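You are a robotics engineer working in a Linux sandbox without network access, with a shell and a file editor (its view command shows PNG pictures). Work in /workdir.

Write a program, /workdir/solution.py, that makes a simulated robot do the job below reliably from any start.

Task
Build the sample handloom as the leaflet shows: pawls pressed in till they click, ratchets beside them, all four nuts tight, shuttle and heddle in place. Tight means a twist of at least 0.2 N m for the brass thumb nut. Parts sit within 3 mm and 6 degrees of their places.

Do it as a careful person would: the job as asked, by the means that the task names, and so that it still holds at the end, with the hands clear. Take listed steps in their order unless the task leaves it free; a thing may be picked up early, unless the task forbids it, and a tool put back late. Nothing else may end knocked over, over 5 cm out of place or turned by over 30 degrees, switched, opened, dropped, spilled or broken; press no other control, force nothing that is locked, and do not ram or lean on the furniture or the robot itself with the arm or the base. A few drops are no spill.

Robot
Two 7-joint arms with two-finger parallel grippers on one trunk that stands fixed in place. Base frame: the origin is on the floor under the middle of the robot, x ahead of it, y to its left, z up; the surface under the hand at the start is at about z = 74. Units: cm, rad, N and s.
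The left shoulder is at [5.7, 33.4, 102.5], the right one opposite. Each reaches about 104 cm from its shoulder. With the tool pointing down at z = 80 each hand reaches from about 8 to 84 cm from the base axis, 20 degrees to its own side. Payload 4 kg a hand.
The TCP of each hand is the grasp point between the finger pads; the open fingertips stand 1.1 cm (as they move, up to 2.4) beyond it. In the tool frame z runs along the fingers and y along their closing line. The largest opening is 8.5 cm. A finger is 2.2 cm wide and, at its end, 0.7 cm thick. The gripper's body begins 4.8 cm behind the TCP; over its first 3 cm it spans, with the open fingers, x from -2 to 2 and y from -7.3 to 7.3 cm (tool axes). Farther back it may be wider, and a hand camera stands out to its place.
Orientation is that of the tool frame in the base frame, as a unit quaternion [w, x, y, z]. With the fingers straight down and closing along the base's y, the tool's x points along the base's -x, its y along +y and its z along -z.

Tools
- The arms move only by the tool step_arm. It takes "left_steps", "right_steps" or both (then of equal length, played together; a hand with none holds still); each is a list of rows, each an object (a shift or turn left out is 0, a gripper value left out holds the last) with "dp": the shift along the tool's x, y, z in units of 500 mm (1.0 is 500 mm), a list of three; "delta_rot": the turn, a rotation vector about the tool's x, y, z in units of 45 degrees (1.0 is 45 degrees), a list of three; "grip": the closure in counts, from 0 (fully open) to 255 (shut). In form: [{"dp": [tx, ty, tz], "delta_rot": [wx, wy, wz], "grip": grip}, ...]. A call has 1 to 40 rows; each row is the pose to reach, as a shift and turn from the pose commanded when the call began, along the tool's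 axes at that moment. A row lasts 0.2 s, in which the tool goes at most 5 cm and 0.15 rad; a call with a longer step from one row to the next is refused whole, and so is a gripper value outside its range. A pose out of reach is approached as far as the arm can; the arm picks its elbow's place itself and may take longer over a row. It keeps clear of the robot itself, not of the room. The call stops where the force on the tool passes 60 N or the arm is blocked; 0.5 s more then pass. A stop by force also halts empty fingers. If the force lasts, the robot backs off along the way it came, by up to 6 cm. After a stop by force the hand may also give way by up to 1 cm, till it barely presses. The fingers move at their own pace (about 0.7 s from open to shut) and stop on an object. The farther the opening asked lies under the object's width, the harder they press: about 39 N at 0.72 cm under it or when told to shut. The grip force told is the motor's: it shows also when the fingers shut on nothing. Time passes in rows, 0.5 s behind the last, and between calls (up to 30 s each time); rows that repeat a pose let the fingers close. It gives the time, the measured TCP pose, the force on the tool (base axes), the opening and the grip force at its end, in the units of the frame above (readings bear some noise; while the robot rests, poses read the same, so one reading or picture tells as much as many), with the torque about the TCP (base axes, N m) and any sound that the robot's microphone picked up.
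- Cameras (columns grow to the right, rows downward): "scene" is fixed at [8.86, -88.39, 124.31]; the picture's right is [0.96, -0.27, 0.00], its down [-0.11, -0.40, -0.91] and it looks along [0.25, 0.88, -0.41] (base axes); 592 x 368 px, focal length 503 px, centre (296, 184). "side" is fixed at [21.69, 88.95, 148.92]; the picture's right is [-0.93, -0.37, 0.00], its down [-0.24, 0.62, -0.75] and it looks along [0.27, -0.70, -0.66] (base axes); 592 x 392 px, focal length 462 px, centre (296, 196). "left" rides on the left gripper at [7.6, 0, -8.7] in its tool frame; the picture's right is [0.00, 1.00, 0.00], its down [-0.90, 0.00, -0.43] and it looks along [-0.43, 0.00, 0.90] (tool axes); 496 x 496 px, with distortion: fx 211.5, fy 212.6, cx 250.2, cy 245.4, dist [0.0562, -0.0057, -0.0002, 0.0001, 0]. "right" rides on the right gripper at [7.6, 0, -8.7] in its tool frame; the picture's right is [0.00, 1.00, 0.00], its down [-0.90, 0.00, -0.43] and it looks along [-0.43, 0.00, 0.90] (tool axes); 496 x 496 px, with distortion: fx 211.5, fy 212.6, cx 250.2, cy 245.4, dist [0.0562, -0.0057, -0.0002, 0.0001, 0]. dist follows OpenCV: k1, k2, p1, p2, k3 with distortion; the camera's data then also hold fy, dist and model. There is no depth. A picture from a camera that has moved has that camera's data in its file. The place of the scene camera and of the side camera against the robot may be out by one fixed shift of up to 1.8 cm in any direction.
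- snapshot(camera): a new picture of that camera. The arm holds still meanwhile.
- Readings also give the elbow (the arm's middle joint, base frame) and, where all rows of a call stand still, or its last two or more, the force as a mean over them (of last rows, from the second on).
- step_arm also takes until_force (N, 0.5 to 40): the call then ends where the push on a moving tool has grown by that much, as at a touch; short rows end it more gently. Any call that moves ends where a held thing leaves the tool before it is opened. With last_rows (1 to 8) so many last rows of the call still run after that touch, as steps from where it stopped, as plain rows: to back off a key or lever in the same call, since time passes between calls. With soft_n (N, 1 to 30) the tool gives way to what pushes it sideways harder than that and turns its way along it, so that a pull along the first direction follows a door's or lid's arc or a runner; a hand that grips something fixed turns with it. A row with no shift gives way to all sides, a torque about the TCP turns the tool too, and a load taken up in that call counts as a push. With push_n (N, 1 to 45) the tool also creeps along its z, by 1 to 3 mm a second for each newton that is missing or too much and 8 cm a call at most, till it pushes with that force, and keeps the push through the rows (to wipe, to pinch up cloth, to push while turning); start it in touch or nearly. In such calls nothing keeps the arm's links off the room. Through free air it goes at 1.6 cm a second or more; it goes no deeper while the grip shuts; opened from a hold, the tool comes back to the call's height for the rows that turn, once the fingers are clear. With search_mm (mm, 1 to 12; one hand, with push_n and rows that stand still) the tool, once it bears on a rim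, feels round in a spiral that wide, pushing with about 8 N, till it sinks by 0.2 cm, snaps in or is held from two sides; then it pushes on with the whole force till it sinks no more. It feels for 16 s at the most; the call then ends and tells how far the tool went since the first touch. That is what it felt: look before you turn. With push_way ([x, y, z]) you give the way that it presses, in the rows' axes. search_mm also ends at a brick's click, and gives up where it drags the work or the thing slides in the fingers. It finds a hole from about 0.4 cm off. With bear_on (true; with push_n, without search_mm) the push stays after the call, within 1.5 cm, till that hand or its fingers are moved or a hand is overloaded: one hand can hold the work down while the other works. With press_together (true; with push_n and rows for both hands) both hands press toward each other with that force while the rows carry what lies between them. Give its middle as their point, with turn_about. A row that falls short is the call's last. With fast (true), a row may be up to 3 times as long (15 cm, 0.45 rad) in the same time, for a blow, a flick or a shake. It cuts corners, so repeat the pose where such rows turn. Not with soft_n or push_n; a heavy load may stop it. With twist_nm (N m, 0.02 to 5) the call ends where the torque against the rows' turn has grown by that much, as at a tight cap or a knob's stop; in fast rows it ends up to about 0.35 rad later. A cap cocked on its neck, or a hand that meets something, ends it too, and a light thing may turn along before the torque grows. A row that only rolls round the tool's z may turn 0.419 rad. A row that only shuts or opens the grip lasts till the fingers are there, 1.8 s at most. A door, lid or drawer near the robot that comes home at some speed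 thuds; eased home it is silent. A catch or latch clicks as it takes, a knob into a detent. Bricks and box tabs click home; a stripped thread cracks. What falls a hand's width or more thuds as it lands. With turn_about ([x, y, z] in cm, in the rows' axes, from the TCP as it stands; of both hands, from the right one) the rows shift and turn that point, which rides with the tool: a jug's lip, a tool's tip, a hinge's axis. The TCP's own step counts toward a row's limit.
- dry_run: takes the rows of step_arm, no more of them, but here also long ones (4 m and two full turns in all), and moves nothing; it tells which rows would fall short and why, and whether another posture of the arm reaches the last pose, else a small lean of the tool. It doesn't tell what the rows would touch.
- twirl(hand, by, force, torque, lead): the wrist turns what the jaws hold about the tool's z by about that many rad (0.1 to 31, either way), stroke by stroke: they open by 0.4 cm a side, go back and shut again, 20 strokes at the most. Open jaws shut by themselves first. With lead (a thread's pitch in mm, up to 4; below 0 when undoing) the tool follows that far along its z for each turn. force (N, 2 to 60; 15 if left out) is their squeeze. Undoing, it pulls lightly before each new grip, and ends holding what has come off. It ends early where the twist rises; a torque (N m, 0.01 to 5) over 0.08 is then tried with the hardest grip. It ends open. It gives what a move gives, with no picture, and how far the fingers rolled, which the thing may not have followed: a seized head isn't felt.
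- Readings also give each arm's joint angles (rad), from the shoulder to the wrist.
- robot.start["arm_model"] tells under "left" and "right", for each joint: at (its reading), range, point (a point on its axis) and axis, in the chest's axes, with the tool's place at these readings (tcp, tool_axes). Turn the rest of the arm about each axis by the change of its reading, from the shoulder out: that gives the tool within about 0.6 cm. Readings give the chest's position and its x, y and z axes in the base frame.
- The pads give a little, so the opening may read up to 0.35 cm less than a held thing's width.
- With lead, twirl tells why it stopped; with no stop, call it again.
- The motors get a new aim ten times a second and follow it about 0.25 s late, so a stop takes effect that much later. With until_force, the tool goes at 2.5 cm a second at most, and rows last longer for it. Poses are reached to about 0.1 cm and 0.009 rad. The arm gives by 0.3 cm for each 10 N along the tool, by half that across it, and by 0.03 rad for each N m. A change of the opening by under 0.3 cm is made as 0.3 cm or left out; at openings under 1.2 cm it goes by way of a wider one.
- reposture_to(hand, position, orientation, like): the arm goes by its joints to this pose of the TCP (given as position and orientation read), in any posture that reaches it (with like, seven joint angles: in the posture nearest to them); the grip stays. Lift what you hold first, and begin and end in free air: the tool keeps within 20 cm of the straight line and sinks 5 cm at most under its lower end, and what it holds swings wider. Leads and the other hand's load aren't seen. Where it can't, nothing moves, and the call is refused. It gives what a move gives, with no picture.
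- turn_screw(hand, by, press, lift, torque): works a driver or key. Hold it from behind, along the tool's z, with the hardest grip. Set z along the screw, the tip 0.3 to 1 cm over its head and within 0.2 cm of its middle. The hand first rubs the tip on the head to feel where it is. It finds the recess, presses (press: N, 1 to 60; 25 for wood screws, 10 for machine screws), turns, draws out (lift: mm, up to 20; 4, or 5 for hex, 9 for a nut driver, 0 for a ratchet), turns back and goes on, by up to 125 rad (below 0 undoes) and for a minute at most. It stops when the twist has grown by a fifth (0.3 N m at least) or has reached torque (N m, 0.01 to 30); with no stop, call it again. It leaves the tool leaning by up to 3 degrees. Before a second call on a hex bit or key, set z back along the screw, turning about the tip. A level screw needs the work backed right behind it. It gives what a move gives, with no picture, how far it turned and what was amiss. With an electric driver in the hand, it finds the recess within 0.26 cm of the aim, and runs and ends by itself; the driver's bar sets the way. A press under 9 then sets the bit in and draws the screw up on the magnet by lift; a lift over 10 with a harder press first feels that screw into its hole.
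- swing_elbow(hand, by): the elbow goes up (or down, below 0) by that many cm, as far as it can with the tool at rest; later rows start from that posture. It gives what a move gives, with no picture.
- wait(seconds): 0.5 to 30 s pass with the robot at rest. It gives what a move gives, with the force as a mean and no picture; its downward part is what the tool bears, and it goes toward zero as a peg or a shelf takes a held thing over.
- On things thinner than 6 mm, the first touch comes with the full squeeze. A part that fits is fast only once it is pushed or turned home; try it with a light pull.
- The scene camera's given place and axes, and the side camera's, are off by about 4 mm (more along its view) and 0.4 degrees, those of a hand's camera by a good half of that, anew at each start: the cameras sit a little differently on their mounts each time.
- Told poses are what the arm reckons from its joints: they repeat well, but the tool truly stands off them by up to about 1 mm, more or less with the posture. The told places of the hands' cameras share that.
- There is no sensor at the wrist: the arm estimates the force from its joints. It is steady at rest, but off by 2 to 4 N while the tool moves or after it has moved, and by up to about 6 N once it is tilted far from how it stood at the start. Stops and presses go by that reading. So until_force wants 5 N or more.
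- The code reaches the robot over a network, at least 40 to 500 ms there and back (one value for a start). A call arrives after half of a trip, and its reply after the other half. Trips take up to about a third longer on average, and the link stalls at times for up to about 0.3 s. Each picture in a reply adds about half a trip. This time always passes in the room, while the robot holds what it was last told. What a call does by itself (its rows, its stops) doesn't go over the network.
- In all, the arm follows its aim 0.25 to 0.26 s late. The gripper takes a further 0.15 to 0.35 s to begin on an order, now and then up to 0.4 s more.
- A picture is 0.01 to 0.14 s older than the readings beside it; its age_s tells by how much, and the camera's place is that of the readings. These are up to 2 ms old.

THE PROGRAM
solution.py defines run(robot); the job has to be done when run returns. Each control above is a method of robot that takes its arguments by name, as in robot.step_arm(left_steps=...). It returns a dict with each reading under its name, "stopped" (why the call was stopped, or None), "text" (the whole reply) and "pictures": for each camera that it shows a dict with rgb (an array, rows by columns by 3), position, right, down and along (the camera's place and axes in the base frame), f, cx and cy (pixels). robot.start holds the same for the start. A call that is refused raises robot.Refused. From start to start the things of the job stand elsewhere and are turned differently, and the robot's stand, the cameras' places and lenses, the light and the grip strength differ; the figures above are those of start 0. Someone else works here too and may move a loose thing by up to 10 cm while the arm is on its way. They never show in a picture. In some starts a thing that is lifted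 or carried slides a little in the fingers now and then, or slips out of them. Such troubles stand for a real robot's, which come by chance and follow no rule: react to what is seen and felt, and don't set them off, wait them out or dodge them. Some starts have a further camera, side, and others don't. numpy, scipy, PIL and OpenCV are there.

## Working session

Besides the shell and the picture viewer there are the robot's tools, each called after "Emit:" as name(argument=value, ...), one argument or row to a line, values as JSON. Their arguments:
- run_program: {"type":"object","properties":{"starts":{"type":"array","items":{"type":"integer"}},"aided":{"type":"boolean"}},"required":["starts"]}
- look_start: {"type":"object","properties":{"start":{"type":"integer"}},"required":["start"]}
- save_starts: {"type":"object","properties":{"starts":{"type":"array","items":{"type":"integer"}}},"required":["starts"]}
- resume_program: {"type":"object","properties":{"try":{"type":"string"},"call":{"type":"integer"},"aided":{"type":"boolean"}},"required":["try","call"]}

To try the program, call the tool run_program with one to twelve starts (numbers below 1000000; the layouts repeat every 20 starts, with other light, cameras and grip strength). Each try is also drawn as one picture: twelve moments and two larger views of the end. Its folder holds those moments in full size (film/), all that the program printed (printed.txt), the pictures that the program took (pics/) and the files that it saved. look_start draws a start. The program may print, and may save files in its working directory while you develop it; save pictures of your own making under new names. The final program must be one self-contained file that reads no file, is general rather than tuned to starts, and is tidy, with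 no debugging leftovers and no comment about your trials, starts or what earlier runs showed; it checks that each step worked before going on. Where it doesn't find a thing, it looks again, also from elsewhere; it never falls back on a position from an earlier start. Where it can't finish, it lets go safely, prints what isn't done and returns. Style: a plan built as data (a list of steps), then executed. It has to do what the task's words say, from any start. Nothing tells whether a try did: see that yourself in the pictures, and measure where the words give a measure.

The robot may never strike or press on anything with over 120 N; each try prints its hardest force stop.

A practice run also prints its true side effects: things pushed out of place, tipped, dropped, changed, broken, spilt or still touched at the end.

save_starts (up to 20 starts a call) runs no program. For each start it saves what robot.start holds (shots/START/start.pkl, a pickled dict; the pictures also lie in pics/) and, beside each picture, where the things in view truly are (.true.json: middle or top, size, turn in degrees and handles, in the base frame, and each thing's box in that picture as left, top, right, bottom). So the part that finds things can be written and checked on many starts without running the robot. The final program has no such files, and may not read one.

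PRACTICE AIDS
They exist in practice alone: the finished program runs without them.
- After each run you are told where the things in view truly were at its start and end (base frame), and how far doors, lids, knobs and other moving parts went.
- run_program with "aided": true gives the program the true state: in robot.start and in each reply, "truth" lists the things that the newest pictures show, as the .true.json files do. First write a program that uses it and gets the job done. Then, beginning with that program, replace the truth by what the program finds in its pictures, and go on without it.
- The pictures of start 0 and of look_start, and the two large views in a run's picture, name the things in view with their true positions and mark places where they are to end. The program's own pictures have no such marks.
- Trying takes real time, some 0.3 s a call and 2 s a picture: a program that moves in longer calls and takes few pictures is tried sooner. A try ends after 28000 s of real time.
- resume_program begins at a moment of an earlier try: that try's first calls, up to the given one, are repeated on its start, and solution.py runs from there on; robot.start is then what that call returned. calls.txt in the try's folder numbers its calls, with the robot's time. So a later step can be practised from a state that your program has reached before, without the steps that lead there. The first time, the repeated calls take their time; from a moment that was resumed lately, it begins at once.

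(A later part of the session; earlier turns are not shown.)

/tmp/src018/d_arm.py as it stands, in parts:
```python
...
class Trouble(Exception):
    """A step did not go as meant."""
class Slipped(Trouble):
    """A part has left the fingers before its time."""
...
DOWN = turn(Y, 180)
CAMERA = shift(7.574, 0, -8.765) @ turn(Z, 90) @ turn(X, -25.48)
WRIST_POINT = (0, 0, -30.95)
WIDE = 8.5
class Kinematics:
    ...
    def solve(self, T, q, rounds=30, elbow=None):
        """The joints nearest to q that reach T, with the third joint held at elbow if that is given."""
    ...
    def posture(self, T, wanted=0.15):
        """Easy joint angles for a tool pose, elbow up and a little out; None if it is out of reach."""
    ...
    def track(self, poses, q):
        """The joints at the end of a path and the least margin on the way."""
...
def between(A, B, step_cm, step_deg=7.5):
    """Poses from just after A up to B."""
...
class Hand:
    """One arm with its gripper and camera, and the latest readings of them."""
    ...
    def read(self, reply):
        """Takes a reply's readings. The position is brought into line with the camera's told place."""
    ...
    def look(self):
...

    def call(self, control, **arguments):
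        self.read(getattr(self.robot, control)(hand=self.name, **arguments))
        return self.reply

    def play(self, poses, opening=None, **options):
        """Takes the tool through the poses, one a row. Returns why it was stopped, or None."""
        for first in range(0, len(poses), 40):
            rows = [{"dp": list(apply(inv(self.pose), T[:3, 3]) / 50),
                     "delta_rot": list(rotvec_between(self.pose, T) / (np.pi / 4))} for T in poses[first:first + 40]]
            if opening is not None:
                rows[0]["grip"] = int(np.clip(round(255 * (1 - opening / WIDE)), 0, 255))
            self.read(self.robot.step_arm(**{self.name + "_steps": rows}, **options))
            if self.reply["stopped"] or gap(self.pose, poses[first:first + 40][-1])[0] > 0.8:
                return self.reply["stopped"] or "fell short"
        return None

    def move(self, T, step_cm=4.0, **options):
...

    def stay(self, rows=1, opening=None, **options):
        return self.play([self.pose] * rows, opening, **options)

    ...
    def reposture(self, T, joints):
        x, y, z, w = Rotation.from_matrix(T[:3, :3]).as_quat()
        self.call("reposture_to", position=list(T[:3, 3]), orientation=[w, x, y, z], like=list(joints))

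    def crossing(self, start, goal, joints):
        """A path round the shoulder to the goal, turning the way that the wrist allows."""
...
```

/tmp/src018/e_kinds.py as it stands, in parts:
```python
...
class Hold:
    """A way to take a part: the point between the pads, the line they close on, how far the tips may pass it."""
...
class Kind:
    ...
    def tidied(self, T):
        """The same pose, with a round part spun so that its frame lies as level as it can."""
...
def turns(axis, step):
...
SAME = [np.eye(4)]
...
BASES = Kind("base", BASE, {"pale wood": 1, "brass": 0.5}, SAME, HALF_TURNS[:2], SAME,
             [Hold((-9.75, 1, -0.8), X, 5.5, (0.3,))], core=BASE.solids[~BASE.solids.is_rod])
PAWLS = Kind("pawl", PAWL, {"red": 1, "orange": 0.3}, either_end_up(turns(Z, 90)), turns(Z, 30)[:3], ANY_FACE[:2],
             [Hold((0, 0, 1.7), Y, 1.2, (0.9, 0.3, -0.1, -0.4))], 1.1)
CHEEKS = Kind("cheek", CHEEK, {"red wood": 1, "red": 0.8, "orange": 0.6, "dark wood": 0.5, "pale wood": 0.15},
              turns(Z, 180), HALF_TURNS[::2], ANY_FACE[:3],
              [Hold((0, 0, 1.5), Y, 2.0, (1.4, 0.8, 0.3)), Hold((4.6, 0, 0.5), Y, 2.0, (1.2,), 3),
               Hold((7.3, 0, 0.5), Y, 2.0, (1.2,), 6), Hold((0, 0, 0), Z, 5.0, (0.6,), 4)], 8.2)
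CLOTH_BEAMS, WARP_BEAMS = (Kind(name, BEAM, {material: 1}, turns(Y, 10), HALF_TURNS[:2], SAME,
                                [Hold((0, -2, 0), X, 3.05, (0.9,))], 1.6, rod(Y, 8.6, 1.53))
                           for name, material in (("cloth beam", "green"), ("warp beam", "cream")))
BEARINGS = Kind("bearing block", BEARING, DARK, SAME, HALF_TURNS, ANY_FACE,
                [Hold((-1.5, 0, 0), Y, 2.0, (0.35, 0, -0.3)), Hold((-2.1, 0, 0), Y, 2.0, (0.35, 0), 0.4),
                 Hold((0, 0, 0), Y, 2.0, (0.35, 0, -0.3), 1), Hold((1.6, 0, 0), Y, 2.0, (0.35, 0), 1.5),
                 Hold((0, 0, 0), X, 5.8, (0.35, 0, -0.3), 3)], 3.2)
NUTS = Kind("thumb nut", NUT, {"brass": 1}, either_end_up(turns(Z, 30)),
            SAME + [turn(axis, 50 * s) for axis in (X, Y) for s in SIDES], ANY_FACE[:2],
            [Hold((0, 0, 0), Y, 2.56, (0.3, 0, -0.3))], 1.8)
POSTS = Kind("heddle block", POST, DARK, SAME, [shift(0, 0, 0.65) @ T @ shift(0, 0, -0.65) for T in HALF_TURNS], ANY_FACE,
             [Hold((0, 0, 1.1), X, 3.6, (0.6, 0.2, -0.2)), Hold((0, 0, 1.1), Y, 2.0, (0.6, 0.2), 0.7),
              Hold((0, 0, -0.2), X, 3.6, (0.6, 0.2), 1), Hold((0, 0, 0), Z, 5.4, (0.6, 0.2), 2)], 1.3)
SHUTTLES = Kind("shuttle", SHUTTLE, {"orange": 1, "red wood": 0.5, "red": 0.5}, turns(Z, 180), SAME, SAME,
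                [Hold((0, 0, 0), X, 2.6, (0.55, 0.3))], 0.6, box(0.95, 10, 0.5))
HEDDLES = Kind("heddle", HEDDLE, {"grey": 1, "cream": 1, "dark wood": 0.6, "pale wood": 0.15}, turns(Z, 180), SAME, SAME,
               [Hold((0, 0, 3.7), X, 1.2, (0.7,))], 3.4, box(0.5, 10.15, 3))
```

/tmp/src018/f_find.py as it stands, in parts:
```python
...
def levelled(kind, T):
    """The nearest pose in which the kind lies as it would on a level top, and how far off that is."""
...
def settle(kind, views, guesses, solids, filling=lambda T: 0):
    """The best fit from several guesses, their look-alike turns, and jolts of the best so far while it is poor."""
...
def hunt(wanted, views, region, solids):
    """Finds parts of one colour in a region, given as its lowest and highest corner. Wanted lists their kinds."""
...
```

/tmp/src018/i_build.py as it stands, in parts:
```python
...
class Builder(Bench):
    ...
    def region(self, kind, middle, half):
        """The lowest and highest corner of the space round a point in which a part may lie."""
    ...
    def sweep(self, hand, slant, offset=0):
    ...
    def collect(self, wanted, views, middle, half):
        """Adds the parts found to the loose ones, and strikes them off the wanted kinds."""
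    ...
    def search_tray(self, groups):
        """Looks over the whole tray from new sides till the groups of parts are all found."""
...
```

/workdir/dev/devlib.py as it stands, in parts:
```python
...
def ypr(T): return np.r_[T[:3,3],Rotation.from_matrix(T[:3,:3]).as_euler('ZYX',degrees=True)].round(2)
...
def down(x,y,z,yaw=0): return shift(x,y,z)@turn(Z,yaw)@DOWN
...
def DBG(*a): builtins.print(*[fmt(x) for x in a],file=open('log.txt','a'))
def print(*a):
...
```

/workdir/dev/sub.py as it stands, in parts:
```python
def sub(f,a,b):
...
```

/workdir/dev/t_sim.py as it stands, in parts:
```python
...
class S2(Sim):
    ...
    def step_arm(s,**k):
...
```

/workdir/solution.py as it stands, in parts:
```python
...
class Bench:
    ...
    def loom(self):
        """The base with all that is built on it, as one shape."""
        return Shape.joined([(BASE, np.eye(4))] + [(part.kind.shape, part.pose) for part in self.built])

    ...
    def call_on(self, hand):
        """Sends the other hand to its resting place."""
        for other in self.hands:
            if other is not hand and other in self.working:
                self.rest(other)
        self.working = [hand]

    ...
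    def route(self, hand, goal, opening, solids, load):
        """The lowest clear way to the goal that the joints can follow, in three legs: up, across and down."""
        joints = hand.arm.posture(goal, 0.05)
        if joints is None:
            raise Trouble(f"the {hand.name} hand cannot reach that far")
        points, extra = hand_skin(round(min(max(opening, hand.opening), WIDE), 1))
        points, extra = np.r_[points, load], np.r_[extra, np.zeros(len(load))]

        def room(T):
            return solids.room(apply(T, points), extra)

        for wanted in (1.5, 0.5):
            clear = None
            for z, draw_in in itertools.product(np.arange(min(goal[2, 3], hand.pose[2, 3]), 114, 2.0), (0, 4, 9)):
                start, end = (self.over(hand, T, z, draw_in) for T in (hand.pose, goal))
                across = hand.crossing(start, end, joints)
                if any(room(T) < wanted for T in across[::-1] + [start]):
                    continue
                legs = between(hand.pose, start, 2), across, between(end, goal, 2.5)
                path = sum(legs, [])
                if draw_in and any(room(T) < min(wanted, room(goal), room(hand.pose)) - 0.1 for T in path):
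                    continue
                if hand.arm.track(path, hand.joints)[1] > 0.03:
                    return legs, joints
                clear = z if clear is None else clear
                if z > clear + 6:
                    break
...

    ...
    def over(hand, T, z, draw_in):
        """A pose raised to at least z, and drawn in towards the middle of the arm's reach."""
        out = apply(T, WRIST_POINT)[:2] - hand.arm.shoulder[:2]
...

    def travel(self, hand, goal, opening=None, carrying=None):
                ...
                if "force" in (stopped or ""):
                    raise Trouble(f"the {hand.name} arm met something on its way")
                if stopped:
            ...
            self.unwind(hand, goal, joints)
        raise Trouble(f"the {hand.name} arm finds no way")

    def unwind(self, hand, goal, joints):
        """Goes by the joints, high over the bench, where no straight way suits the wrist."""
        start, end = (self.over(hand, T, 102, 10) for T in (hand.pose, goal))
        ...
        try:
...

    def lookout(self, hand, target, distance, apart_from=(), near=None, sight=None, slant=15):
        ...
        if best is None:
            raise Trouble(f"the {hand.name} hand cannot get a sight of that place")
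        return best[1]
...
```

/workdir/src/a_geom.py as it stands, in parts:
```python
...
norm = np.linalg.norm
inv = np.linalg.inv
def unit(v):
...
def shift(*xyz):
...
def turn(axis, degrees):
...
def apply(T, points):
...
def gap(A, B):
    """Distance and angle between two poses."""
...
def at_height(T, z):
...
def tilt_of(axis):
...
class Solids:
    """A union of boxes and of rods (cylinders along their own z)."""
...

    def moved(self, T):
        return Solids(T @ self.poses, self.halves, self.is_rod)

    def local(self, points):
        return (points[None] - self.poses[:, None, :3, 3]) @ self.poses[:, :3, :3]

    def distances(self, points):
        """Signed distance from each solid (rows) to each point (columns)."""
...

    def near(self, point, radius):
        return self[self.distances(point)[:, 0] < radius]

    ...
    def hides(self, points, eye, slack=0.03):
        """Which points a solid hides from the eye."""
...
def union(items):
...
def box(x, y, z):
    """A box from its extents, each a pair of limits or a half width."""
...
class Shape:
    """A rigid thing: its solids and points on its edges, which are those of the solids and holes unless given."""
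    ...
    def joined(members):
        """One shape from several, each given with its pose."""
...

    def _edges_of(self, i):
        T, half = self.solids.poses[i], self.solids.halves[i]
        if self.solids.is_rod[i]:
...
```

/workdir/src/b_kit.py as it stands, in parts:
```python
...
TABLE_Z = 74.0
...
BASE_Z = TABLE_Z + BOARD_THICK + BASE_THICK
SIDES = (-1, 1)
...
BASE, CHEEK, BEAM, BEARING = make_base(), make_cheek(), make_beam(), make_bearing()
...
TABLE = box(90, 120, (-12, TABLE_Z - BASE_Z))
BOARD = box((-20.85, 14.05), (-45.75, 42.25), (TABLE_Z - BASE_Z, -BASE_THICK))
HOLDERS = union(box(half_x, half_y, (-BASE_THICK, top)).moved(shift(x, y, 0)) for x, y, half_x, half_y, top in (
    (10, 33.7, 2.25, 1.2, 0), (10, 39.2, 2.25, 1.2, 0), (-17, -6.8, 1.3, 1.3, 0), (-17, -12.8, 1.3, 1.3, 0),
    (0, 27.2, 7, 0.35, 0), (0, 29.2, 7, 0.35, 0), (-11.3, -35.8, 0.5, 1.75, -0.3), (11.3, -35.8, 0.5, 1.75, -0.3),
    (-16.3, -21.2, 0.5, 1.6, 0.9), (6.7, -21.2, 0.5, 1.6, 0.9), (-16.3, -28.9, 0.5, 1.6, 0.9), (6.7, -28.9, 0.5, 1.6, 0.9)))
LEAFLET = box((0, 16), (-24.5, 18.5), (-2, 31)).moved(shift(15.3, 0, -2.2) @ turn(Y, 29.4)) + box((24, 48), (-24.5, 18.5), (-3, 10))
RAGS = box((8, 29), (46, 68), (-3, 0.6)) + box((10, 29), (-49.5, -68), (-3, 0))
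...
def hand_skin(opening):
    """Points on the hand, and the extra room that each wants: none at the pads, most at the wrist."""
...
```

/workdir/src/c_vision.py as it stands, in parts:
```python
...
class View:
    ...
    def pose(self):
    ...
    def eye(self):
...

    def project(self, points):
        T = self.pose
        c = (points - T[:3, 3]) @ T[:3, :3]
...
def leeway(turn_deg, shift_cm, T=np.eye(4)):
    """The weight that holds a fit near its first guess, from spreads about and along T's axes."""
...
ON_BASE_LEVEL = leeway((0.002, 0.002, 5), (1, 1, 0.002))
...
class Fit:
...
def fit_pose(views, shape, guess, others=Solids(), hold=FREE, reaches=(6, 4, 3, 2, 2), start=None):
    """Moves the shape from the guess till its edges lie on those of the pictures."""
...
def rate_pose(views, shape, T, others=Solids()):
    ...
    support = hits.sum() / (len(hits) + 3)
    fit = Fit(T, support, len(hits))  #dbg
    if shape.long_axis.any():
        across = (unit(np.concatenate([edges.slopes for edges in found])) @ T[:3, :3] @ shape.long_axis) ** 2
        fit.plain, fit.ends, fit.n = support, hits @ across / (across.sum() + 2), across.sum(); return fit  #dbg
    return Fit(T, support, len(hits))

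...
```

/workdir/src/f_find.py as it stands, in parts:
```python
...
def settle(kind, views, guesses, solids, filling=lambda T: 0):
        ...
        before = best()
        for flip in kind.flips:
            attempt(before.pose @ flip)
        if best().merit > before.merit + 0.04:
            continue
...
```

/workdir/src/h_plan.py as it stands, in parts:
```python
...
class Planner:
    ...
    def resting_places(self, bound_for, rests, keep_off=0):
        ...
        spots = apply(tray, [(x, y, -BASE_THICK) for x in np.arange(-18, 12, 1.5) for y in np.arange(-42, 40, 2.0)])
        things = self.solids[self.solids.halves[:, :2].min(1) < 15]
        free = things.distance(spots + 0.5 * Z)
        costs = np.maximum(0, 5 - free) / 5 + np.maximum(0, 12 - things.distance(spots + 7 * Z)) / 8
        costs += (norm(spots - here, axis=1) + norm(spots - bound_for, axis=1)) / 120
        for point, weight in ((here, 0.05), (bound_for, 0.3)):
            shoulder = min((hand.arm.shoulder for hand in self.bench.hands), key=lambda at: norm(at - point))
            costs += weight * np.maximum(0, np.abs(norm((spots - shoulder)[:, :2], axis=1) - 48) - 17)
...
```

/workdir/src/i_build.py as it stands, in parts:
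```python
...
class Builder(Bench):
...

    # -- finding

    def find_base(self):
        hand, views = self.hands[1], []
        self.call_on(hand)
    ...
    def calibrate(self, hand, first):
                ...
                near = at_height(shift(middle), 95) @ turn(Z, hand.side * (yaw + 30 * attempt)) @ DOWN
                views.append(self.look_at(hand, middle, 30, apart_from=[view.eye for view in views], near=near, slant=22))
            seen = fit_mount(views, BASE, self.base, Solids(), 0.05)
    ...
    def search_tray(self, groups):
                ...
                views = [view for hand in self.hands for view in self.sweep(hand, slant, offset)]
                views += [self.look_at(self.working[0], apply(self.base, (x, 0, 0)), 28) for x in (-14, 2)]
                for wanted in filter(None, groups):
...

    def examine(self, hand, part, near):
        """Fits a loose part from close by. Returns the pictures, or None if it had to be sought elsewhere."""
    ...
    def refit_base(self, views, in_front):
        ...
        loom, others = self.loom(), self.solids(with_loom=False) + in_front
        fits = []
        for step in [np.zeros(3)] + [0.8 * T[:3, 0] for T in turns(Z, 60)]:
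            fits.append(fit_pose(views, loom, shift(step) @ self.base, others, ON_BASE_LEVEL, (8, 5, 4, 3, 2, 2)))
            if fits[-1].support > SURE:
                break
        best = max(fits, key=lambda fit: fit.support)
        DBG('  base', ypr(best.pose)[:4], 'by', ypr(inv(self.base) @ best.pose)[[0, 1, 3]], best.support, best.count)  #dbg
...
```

View /workdir/v/a.png

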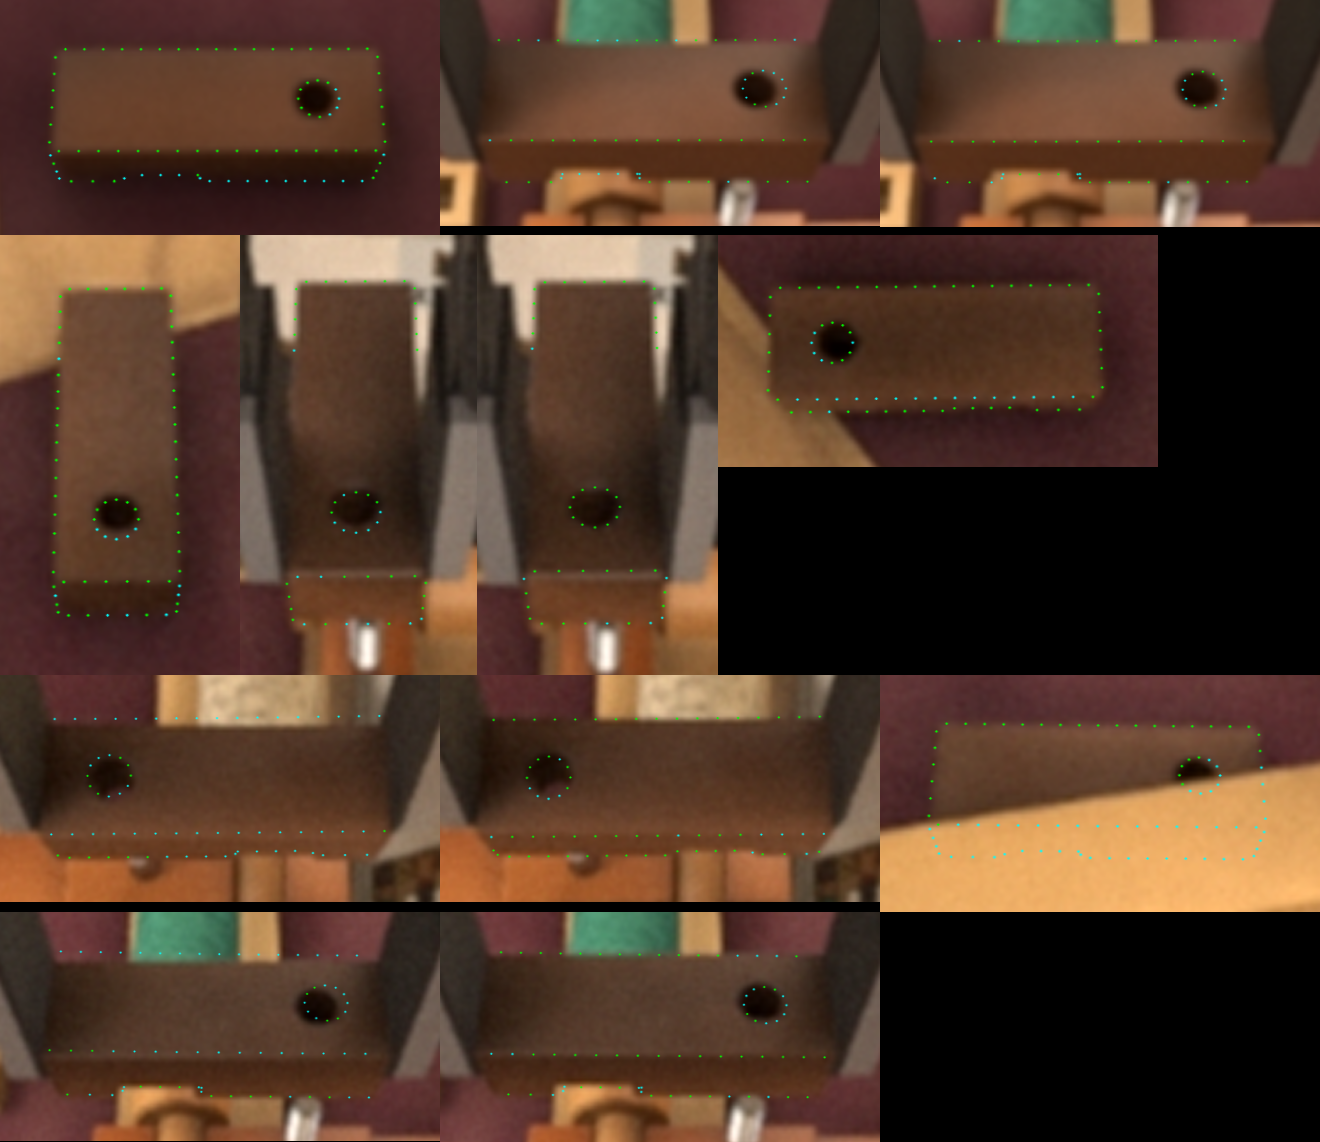

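```bash
cd /workdir; cat > /tmp/p.py <<'E'
exec(open('/workdir/dev/sub.py').read())
sub('c_vision.py','''    fit = Fit(T, support, len(hits))  #dbg
''','')
sub('c_vision.py','''        fit.plain, fit.ends, fit.n = support, hits @ across / (across.sum() + 2), across.sum(); return fit  #dbg
''','''        support = (support + hits @ across / (across.sum() + 2)) / 2
''')
sub('c_vision.py','''    def project(self, points):
''','''    def moved(self, T):
        view = copy.copy(self)
        view.told, view.blockers = T @ self.told, self.blockers.moved(T)
        return view

    def project(self, points):
''')
sub('a_geom.py','''    def near(self, point, radius):
''','''    def floors(self, wanted=True):
        """The wide flat solids that things lie on, or all the others."""
        return self[(self.halves[:, :2].min(1) > 15) == wanted]

    def near(self, point, radius):
''')
sub('a_geom.py','''    def _edges_of(self, i):
''','''    def slides(self):
        """Shifts along a long shape, which its long edges hardly show."""
        return [shift(step * self.long_axis) for step in (-1.8, -0.9, 0.9, 1.8) if self.long_axis.any()]

    def _edges_of(self, i):
''')
sub('f_find.py','''    fits = []

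    def attempt(guess, hold=leeway(10, 1), reaches=(6, 4, 3, 2)):
        fit = fit_pose(views, kind.shape, guess, solids, hold, reaches)
        fit.merit = fit.support + 0.4 * filling(fit.pose) + 0.02 * (tilt_of(fit.pose[:3, 2]) < 30)
''','''    fits, floors = [], solids.floors()

    def attempt(guess, hold=leeway(10 if kind.small else 0.5, 1), reaches=(6, 4, 3, 2)):
        fit = fit_pose(views, kind.shape, guess, solids, hold, reaches)
        sunk = max(0, -0.3 - floors.distance(apply(fit.pose, kind.shape.skin[::7])).min())
        fit.merit = fit.support + 0.4 * filling(fit.pose) + 0.02 * (tilt_of(fit.pose[:3, 2]) < 30) - 0.5 * sunk
''')
sub('f_find.py','''        for flip in kind.flips:
            attempt(before.pose @ flip)
''','''        for change in kind.flips + kind.shape.slides():
            attempt(before.pose @ change)
''')
sub('h_plan.py','''        things = self.solids[self.solids.halves[:, :2].min(1) < 15]
''','''        things = self.solids.floors(False)
''')
sub('h_plan.py','''        costs += (norm(spots - here, axis=1) + norm(spots - bound_for, axis=1)) / 120
''','''        costs += (norm(spots - here, axis=1) + norm(spots - bound_for, axis=1)) / 120
        costs += 2 * (norm(spots - self.bench.base[:3, 3], axis=1) < 12)
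''')
sub('e_kinds.py','''[Hold((0, 0, 1.7), Y, 1.2, (0.9, 0.3, -0.1, -0.4))], 1.1)''','''[Hold((0, 0, 0.4), Y, 1.2, (0.9, 0.3, -0.1)), Hold((0, 0, 1.7), Y, 1.2, (0.9, 0.3, -0.1, -0.4), 1)], 1.1)''')
sub('d_arm.py','''    def call(self, control, **arguments):
        self.read(getattr(self.robot, control)(hand=self.name, **arguments))
        return self.reply
''','''    def call(self, control, **arguments):
        try:
            self.read(getattr(self.robot, control)(**arguments))
        except self.robot.Refused as refusal:
            raise Trouble(f"the {self.name} arm refuses a move ({refusal})") from refusal
        return self.reply
''')
sub('d_arm.py','''            self.read(self.robot.step_arm(**{self.name + "_steps": rows}, **options))
''','''            self.call("step_arm", **{self.name + "_steps": rows}, **options)
''')
sub('d_arm.py','''self.call("reposture_to", position=list(T[:3, 3]), orientation=[w, x, y, z], like=list(joints))''','''self.call("reposture_to", hand=self.name, position=list(T[:3, 3]), orientation=[w, x, y, z], like=list(joints))''')
sub('d_arm.py','''    def stay(self, rows=1, opening=None, **options):
''','''    def lift(self, rise):
        return self.move(shift(0, 0, rise) @ self.pose, 1.0)

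    def draw_back(self, distance):
        return self.move(self.pose @ shift(0, 0, -distance), 1.5)

    def stay(self, rows=1, opening=None, **options):
''')
E
python3 /tmp/p.py
cat > src/g_bench.py <<'E'


# ---------------------------------------------------------------- the bench and moving over it

OVER_LOOSE_PARTS = TABLE_Z + 13


@dataclass(eq=False)
class Part:
    kind: Kind
    pose: np.ndarray
    handled: bool = False
    troubles: int = 0

    def solids(self):
        return self.kind.shape.solids.moved(self.pose)


@dataclass(eq=False)
class Held(Part):
    """A part in the fingers, with its pose in the tool's frame and the pose that it was taken from."""
    width: float = 0.0
    origin: np.ndarray = None


class Bench:
    """What is known to stand on the table, and the two hands that work over it, one at a time."""

    def __init__(self, robot):
        self.hands = [Hand(robot, "left"), Hand(robot, "right")]
        self.tray = self.base = self.held = None
        self.loose, self.built = [], []
        self.working = list(self.hands)
        self.trying, self.failed = None, []

    @property
    def hand(self):
        return self.working[0]

    def nearest_hand(self, point):
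        """The hand to send to a point: the one that holds something, or else the nearer."""
        return self.hand if self.held else min(self.hands, key=lambda hand: norm(hand.arm.shoulder - point))

    def fixtures(self):
        if self.tray is None:
            return box((15, 150), 120, (TABLE_Z - 10, TABLE_Z + 12))
        return (TABLE + BOARD + HOLDERS + LEAFLET + RAGS).moved(self.tray)

    def loom(self):
        """The base with all that is built on it, as one shape."""
        return Shape.joined([(BASE, np.eye(4))] + [(part.kind.shape, part.pose) for part in self.built])

    def solids(self, *left_out, with_loom=True):
        out = self.fixtures() + union(part.solids() for part in self.loose if part not in left_out)
        if with_loom and self.base is not None:
            out += (BASE.solids + union(part.solids() for part in self.built if part not in left_out)).moved(self.base)
        return out

    def load(self):
        """The solids of what the working hand holds."""
        return self.held.solids().moved(self.hand.pose) if self.held else Solids()

    def skin(self, opening):
        """Points on a hand and what it holds, and the extra room that each wants."""
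        points, extra = hand_skin(round(min(opening, WIDE), 1))
        load = apply(self.held.pose, self.held.kind.shape.skin) if self.held else np.zeros((0, 3))
        return np.r_[points, load], np.r_[extra, np.zeros(len(load))]

    def still_held(self):
        if self.held and self.hand.opening < self.held.width - 0.5:
            raise Slipped(f"a {self.held.kind.name} slipped out of the {self.hand.name} hand")

    def call_on(self, hand):
        """Sends the other hand to its resting place."""
        for other in self.hands:
            if other is not hand and other in self.working:
                self.rest(other)
        self.working = [hand]

    def rest(self, hand):
        self.travel(hand, shift(14, 69 * hand.side, 103) @ turn(Z, 90 * hand.side) @ DOWN)

    def route(self, hand, goal, opening):
        """The lowest clear way to the goal that the joints can follow, in three legs: up, across and down."""
        joints = hand.arm.posture(goal, 0.05)
        if joints is None:
            raise Trouble(f"the {hand.name} hand cannot reach that far")
        solids, (points, extra) = self.solids(), self.skin(max(opening, hand.opening))
        lowest = min(goal[2, 3], hand.pose[2, 3])
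        if not self.held and norm((goal - hand.pose)[:2, 3]) > 6:
            lowest = max(lowest, OVER_LOOSE_PARTS)

        def room(T):
            return solids.room(apply(T, points), extra)

        for wanted, draw_in in itertools.product((1.5, 0.5), (0, 4, 9)):
            tries = 0
            for z in np.arange(lowest, 114, 2.0):
                start, end = (self.over(hand, T, z, draw_in) for T in (hand.pose, goal))
                across = hand.crossing(start, end, joints)
                if any(room(T) < wanted for T in across[::-1] + [start]):
                    continue
                legs = between(hand.pose, start, 2), across, between(end, goal, 2.5)
                path = sum(legs, [])
                if draw_in and any(room(T) < max(0, min(wanted, room(goal), room(hand.pose)) - 0.1) for T in path):
                    continue
                if hand.arm.track(path, hand.joints)[1] > 0.03:
                    return legs, joints
                tries += 1
                if tries == 3:
                    break
        return None, joints

    @staticmethod
    def over(hand, T, z, draw_in):
        """A pose raised to at least z, and drawn in towards the middle of the arm's reach."""
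        out = apply(T, WRIST_POINT)[:2] - hand.arm.shoulder[:2]
        return shift(*(unit(out) * draw_in * np.sign(45 - norm(out))), 0) @ at_height(T, max(z, T[2, 3]))

    def travel(self, hand, goal, opening=None):
        """Takes the tool to the goal, clear of all that is known."""
        for _ in range(3):
            legs, joints = self.route(hand, goal, opening or hand.opening)
            for leg in legs or ():
                if leg is not legs[1] and len(leg) == 1 and gap(hand.pose, leg[0])[0] < 0.15:
                    continue
                stopped = hand.play(leg, opening if leg is legs[1] else None)
                self.still_held()
                if "force" in (stopped or ""):
                    raise Trouble(f"the {hand.name} arm met something on its way")
                if stopped:
                    break
            if legs and not stopped and gap(hand.pose, goal)[1] < 2:
                return
            self.unwind(hand, goal, joints)
        raise Trouble(f"the {hand.name} arm finds no way")

    def unwind(self, hand, goal, joints):
        """Goes by the joints, high over the bench, where no straight way suits the wrist."""
        DBG('  unwind', hand.name, ypr(hand.pose), ypr(goal))  #dbg
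        start, end = (self.over(hand, T, 102, 10) for T in (hand.pose, goal))
        hand.move(self.over(hand, hand.pose, 92, 1))
        hand.move(start)
        like = hand.arm.solve(end, joints)
        hand.reposture(end, joints if like is None else like)
        self.still_held()

    def lookout(self, hand, target, distance, apart_from=(), near=None, sight=None, slant=15, broadside=np.zeros(3)):
        """A tool pose whose camera has a clear sight of the target, from another side than the given views.

        Broadside is the line of a long thing, which is best seen from across it.
        """
        solids = self.solids()
        near = hand.pose if near is None else near
        now = hand.arm.posture(near, 0)
        points, extra = self.skin(hand.opening)
        aim = CAMERA[:3, :3] @ unit(np.array([0, -0.12, 1]))
        options = []
        for yaw, pitch, roll, farther in itertools.product(range(0, 360, 30), (-35, -18, 0, 18), (-24, 0, 24), (0, 5, 11)):
            T = turn(Z, yaw) @ turn(Y, -pitch) @ turn(X, roll) @ DOWN
            ray = T[:3, :3] @ aim
            T[:3, 3] = target - (distance + farther) * ray - T[:3, :3] @ CAMERA[:3, 3]
            spread = min([np.degrees(norm(ray - unit(target - view.eye))) for view in apart_from] + [34])
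            cost = gap(near, T)[1] / 60 + abs(tilt_of(-ray) - slant) / 15 + farther / 6 + (34 - spread) / 6
            options.append((cost + 4 * (abs(ray @ broadside) + abs(T[:3, 0] @ broadside)), T))
        best = None
        around = target + np.array([(1, 1, 0.7), (1, -1, 0.7), (-1, 1, 0.7), (-1, -1, 0.7)])
        for cost, T in sorted(options, key=lambda option: option[0]):
            if best is not None and cost > best[0]:
                break
            joints = hand.arm.posture(T, 0.25)
            if joints is None or solids.room(apply(T, points), extra) < 1.5:
                continue
            cost += 4 * (sight or solids).hides(around, apply(T, CAMERA[:3, 3])).mean()
            cost += 0 if now is None else abs(joints - now).max() / 3
            if best is None or cost < best[0]:
                best = cost, T
        if best is None:
            raise Trouble(f"the {hand.name} hand cannot get a sight of that place")
        return best[1]

    def look_at(self, hand, target, distance, **options):
        self.call_on(hand)
        self.travel(hand, self.lookout(hand, np.asarray(target, float), distance, **options))
        view = hand.look()
        view.blockers += self.load()
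        return view
E
python3 - <<'E'
s=open('/workdir/src/i_build.py').read()
a=s.index('    # -- finding');b=s.index('    def examine(')
find=s[a:b].replace('    # -- finding\n\n','').replace('apart_from=[view.eye for view in views]','apart_from=views').replace('self.working[0]','self.hand')
open('/tmp/find_part.txt','w').write(find)
E
cat > src/i_look.py <<'E'


# ---------------------------------------------------------------- keeping track of things

# Where to look for the base, as tool positions; then where each hand looks over the tray, and for what.
OVERVIEWS = (((42, -12), (58, -12), (54, 6), (42, 10)), ((34, -26), (50, -28), (62, -2), (34, 0)))
SWEEPS = {"right": ((-15, -12), (-10, -28), (-12, -43), (2, -43), (14, -43), (8, -26)),
          "left": ((-17, 19), (-17, 36), (-4, 42), (-3, 20), (12, 22), (16, 40), (4, 34))}
GROUPS = {"right": ([CLOTH_BEAMS], [WARP_BEAMS], [SHUTTLES], [PAWLS] * 2, [NUTS] * 4),
          "left": ([HEDDLES], [CHEEKS] * 2, [BEARINGS] * 4 + [POSTS] * 2)}
SURE = 0.55


class Finder(Bench):
    """Finds the base and the parts with the hands' cameras."""

E
cat /tmp/find_part.txt >> src/i_look.py; cat >> src/i_look.py <<'E'
    def survey_again(self):
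        """Finds the loom and all loose parts afresh."""
        self.find_loom()
        known, kinds = self.loose, [part.kind for part in self.loose]
        views = [view for hand in self.hands for view in self.sweep(hand, 15, 2)]
        self.loose = []
        for group in sum(GROUPS.values(), ()):
            wanted = [kind for kind in kinds if kind in group]
            if wanted:
                self.collect(wanted, views, self.tray[:3, 3], 60)
            for kind in wanted:
                found = [part.pose for part in self.loose if part.kind is kind]
                self.loose.append(max((part for part in known if part.kind is kind),
                                      key=lambda part: min((gap(part.pose, T)[0] for T in found), default=0)))

    def look_closely(self, hand, kind, T, views, slant, **options):
        """Adds a picture of a part from a new side."""
        views.append(self.look_at(hand, T[:3, 3], 20 if kind.small else 25, apart_from=views, slant=slant,
                                  broadside=T[:3, :3] @ kind.shape.long_axis, **options))

    def examine(self, hand, part, near):
        """Fits a loose part from close by. Returns the pictures, or None if it had to be sought elsewhere."""
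        kind, middle, views = part.kind, part.pose[:3, 3].copy(), []
        others = self.solids(part)
        for slant in (25, 22, 30):
            self.look_closely(hand, kind, part.pose, views, slant, near=near, sight=others)
            if len(views) > 1:
                fit = settle(kind, views, [part.pose], others.near(middle, 30))
                DBG('examined', kind.name, ypr(kind.tidied(fit.pose)), fit.support, len(views))  #dbg
                if fit.support > (SURE if len(views) > 2 else 0.63) and gap(fit.pose, part.pose)[0] < 0.7:
                    part.pose = kind.tidied(fit.pose)
                    return views
        self.loose.remove(part)
        wanted = [kind]
        self.collect(wanted, views, middle, 6 + kind.shape.size)
        if not wanted and gap(self.loose[-1].pose, part.pose)[0] < 2.5:
            part.pose, self.loose[-1] = self.loose[-1].pose, part
            return views
        print(f"A {kind.name} is no longer where it was.")
        self.seek(wanted, hand, middle)
        return None

    def seek(self, wanted, hand, middle):
        """Looks for a missing part round where it was, and then all over the tray."""
        if wanted:
            spots = [middle * (1, 1, 0) + Z * BASE_Z + 7 * T[:3, 0] for T in turns(Z, 90)]
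            views = [self.look_at(hand, spot, 29, slant=12) for spot in spots]
            self.collect(wanted, views, middle, 14 + wanted[0].shape.size)
        self.search_tray([wanted])
        if wanted:
            raise Trouble(f"a {wanted[0].name} is not to be found")

    def follow_loom(self, views, in_front=Solids()):
        """Follows the loom, which slides easily on the felt. Returns whether it is still near where it was."""
        loom, others = self.loom(), self.solids(with_loom=False) + in_front
        jolts = [shift(0.8 * T[:3, 0]) for T in turns(Z, 60)] + [turn(Z, 3 * s) for s in SIDES]
        best = Fit(self.base, 0, 0)
        for jolt in SAME + jolts:
            fit = fit_pose(views, loom, self.base @ jolt, others, ON_BASE_LEVEL, (8, 5, 4, 3, 2, 2))
            best = max(best, fit, key=lambda fit: fit.support)
            if best.support > 0.6:
                break
        DBG('  base', ypr(best.pose)[:4], 'by', ypr(inv(self.base) @ best.pose)[[0, 1, 3]], best.support, best.count)  #dbg
        if best.support > 0.45:
            self.base = at_height(levelled(BASES, best.pose)[0], BASE_Z)
        return best.support > 0.45

    def find_loom(self):
        """Fits the loom afresh from farther off."""
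        hand, views = self.nearest_hand(self.base[:3, 3]), []
        for count in (3, 6):
            while len(views) < count:
                views.append(self.look_at(hand, self.base[:3, 3], 31, apart_from=views[-2:]))
            if self.follow_loom(views):
                return
            for _, fit in hunt([BASES], views, self.region(BASES, self.base[:3, 3], 28), self.solids(with_loom=False)):
                self.base = at_height(levelled(BASES, fit.pose)[0], BASE_Z)
            if self.follow_loom(views):
                return
        raise Trouble("the loom is not to be found")

    def lies_in(self, part, seat, play):
        """Whether a part lies in a seat of the loom, by pictures from several sides that are each tied to the loom."""
        hand, kind, views, tied = self.hand, part.kind, [self.hand.look()], []
        for slant in (38, 30, 42, None):
            if self.follow_loom(views[-1:]):
                tied.append(views[-1].moved(inv(self.base)))
            if len(tied) > 1:
                others = self.solids(part).moved(inv(self.base))
                fit = max((fit_pose(tied, kind.shape, seat @ slide, others, leeway(3, 0.2), (5, 4, 3, 2, 2))
                           for slide in SAME + kind.shape.slides()), key=lambda fit: fit.support)
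                part.pose = kind.tidied(self.base @ fit.pose)
                distance, angle = gap(seat, fit.pose)
                DBG('  confirm', ypr(fit.pose @ inv(seat))[3:], fit.pose[:3, 3] - seat[:3, 3], fit.support, fit.count)  #dbg
                if fit.support > 0.47 and distance < play and (angle < 3.7 or kind is NUTS):
                    return True
            if slant:
                self.look_closely(hand, kind, self.base @ seat, views, slant, sight=self.solids(part))
        return False
E
git -C /workdir status 2>/dev/null | head -1; mv src/i_build.py /tmp/i_build_old.py; grep -n 'def \|^class ' src/i_look.py
```

```text
14:class Finder(Bench):
17:    def find_base(self):
31:    def calibrate(self, hand, first):
49:    def region(self, kind, middle, half):
56:    def sweep(self, hand, slant, offset=0):
60:    def collect(self, wanted, views, middle, half):
67:    def search_tray(self, groups):
76:    def survey(self):
86:    def survey_again(self):
101:    def look_closely(self, hand, kind, T, views, slant, **options):
106:    def examine(self, hand, part, near):
128:    def seek(self, wanted, hand, middle):
138:    def follow_loom(self, views, in_front=Solids()):
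153:    def find_loom(self):
167:    def lies_in(self, part, seat, play):
```

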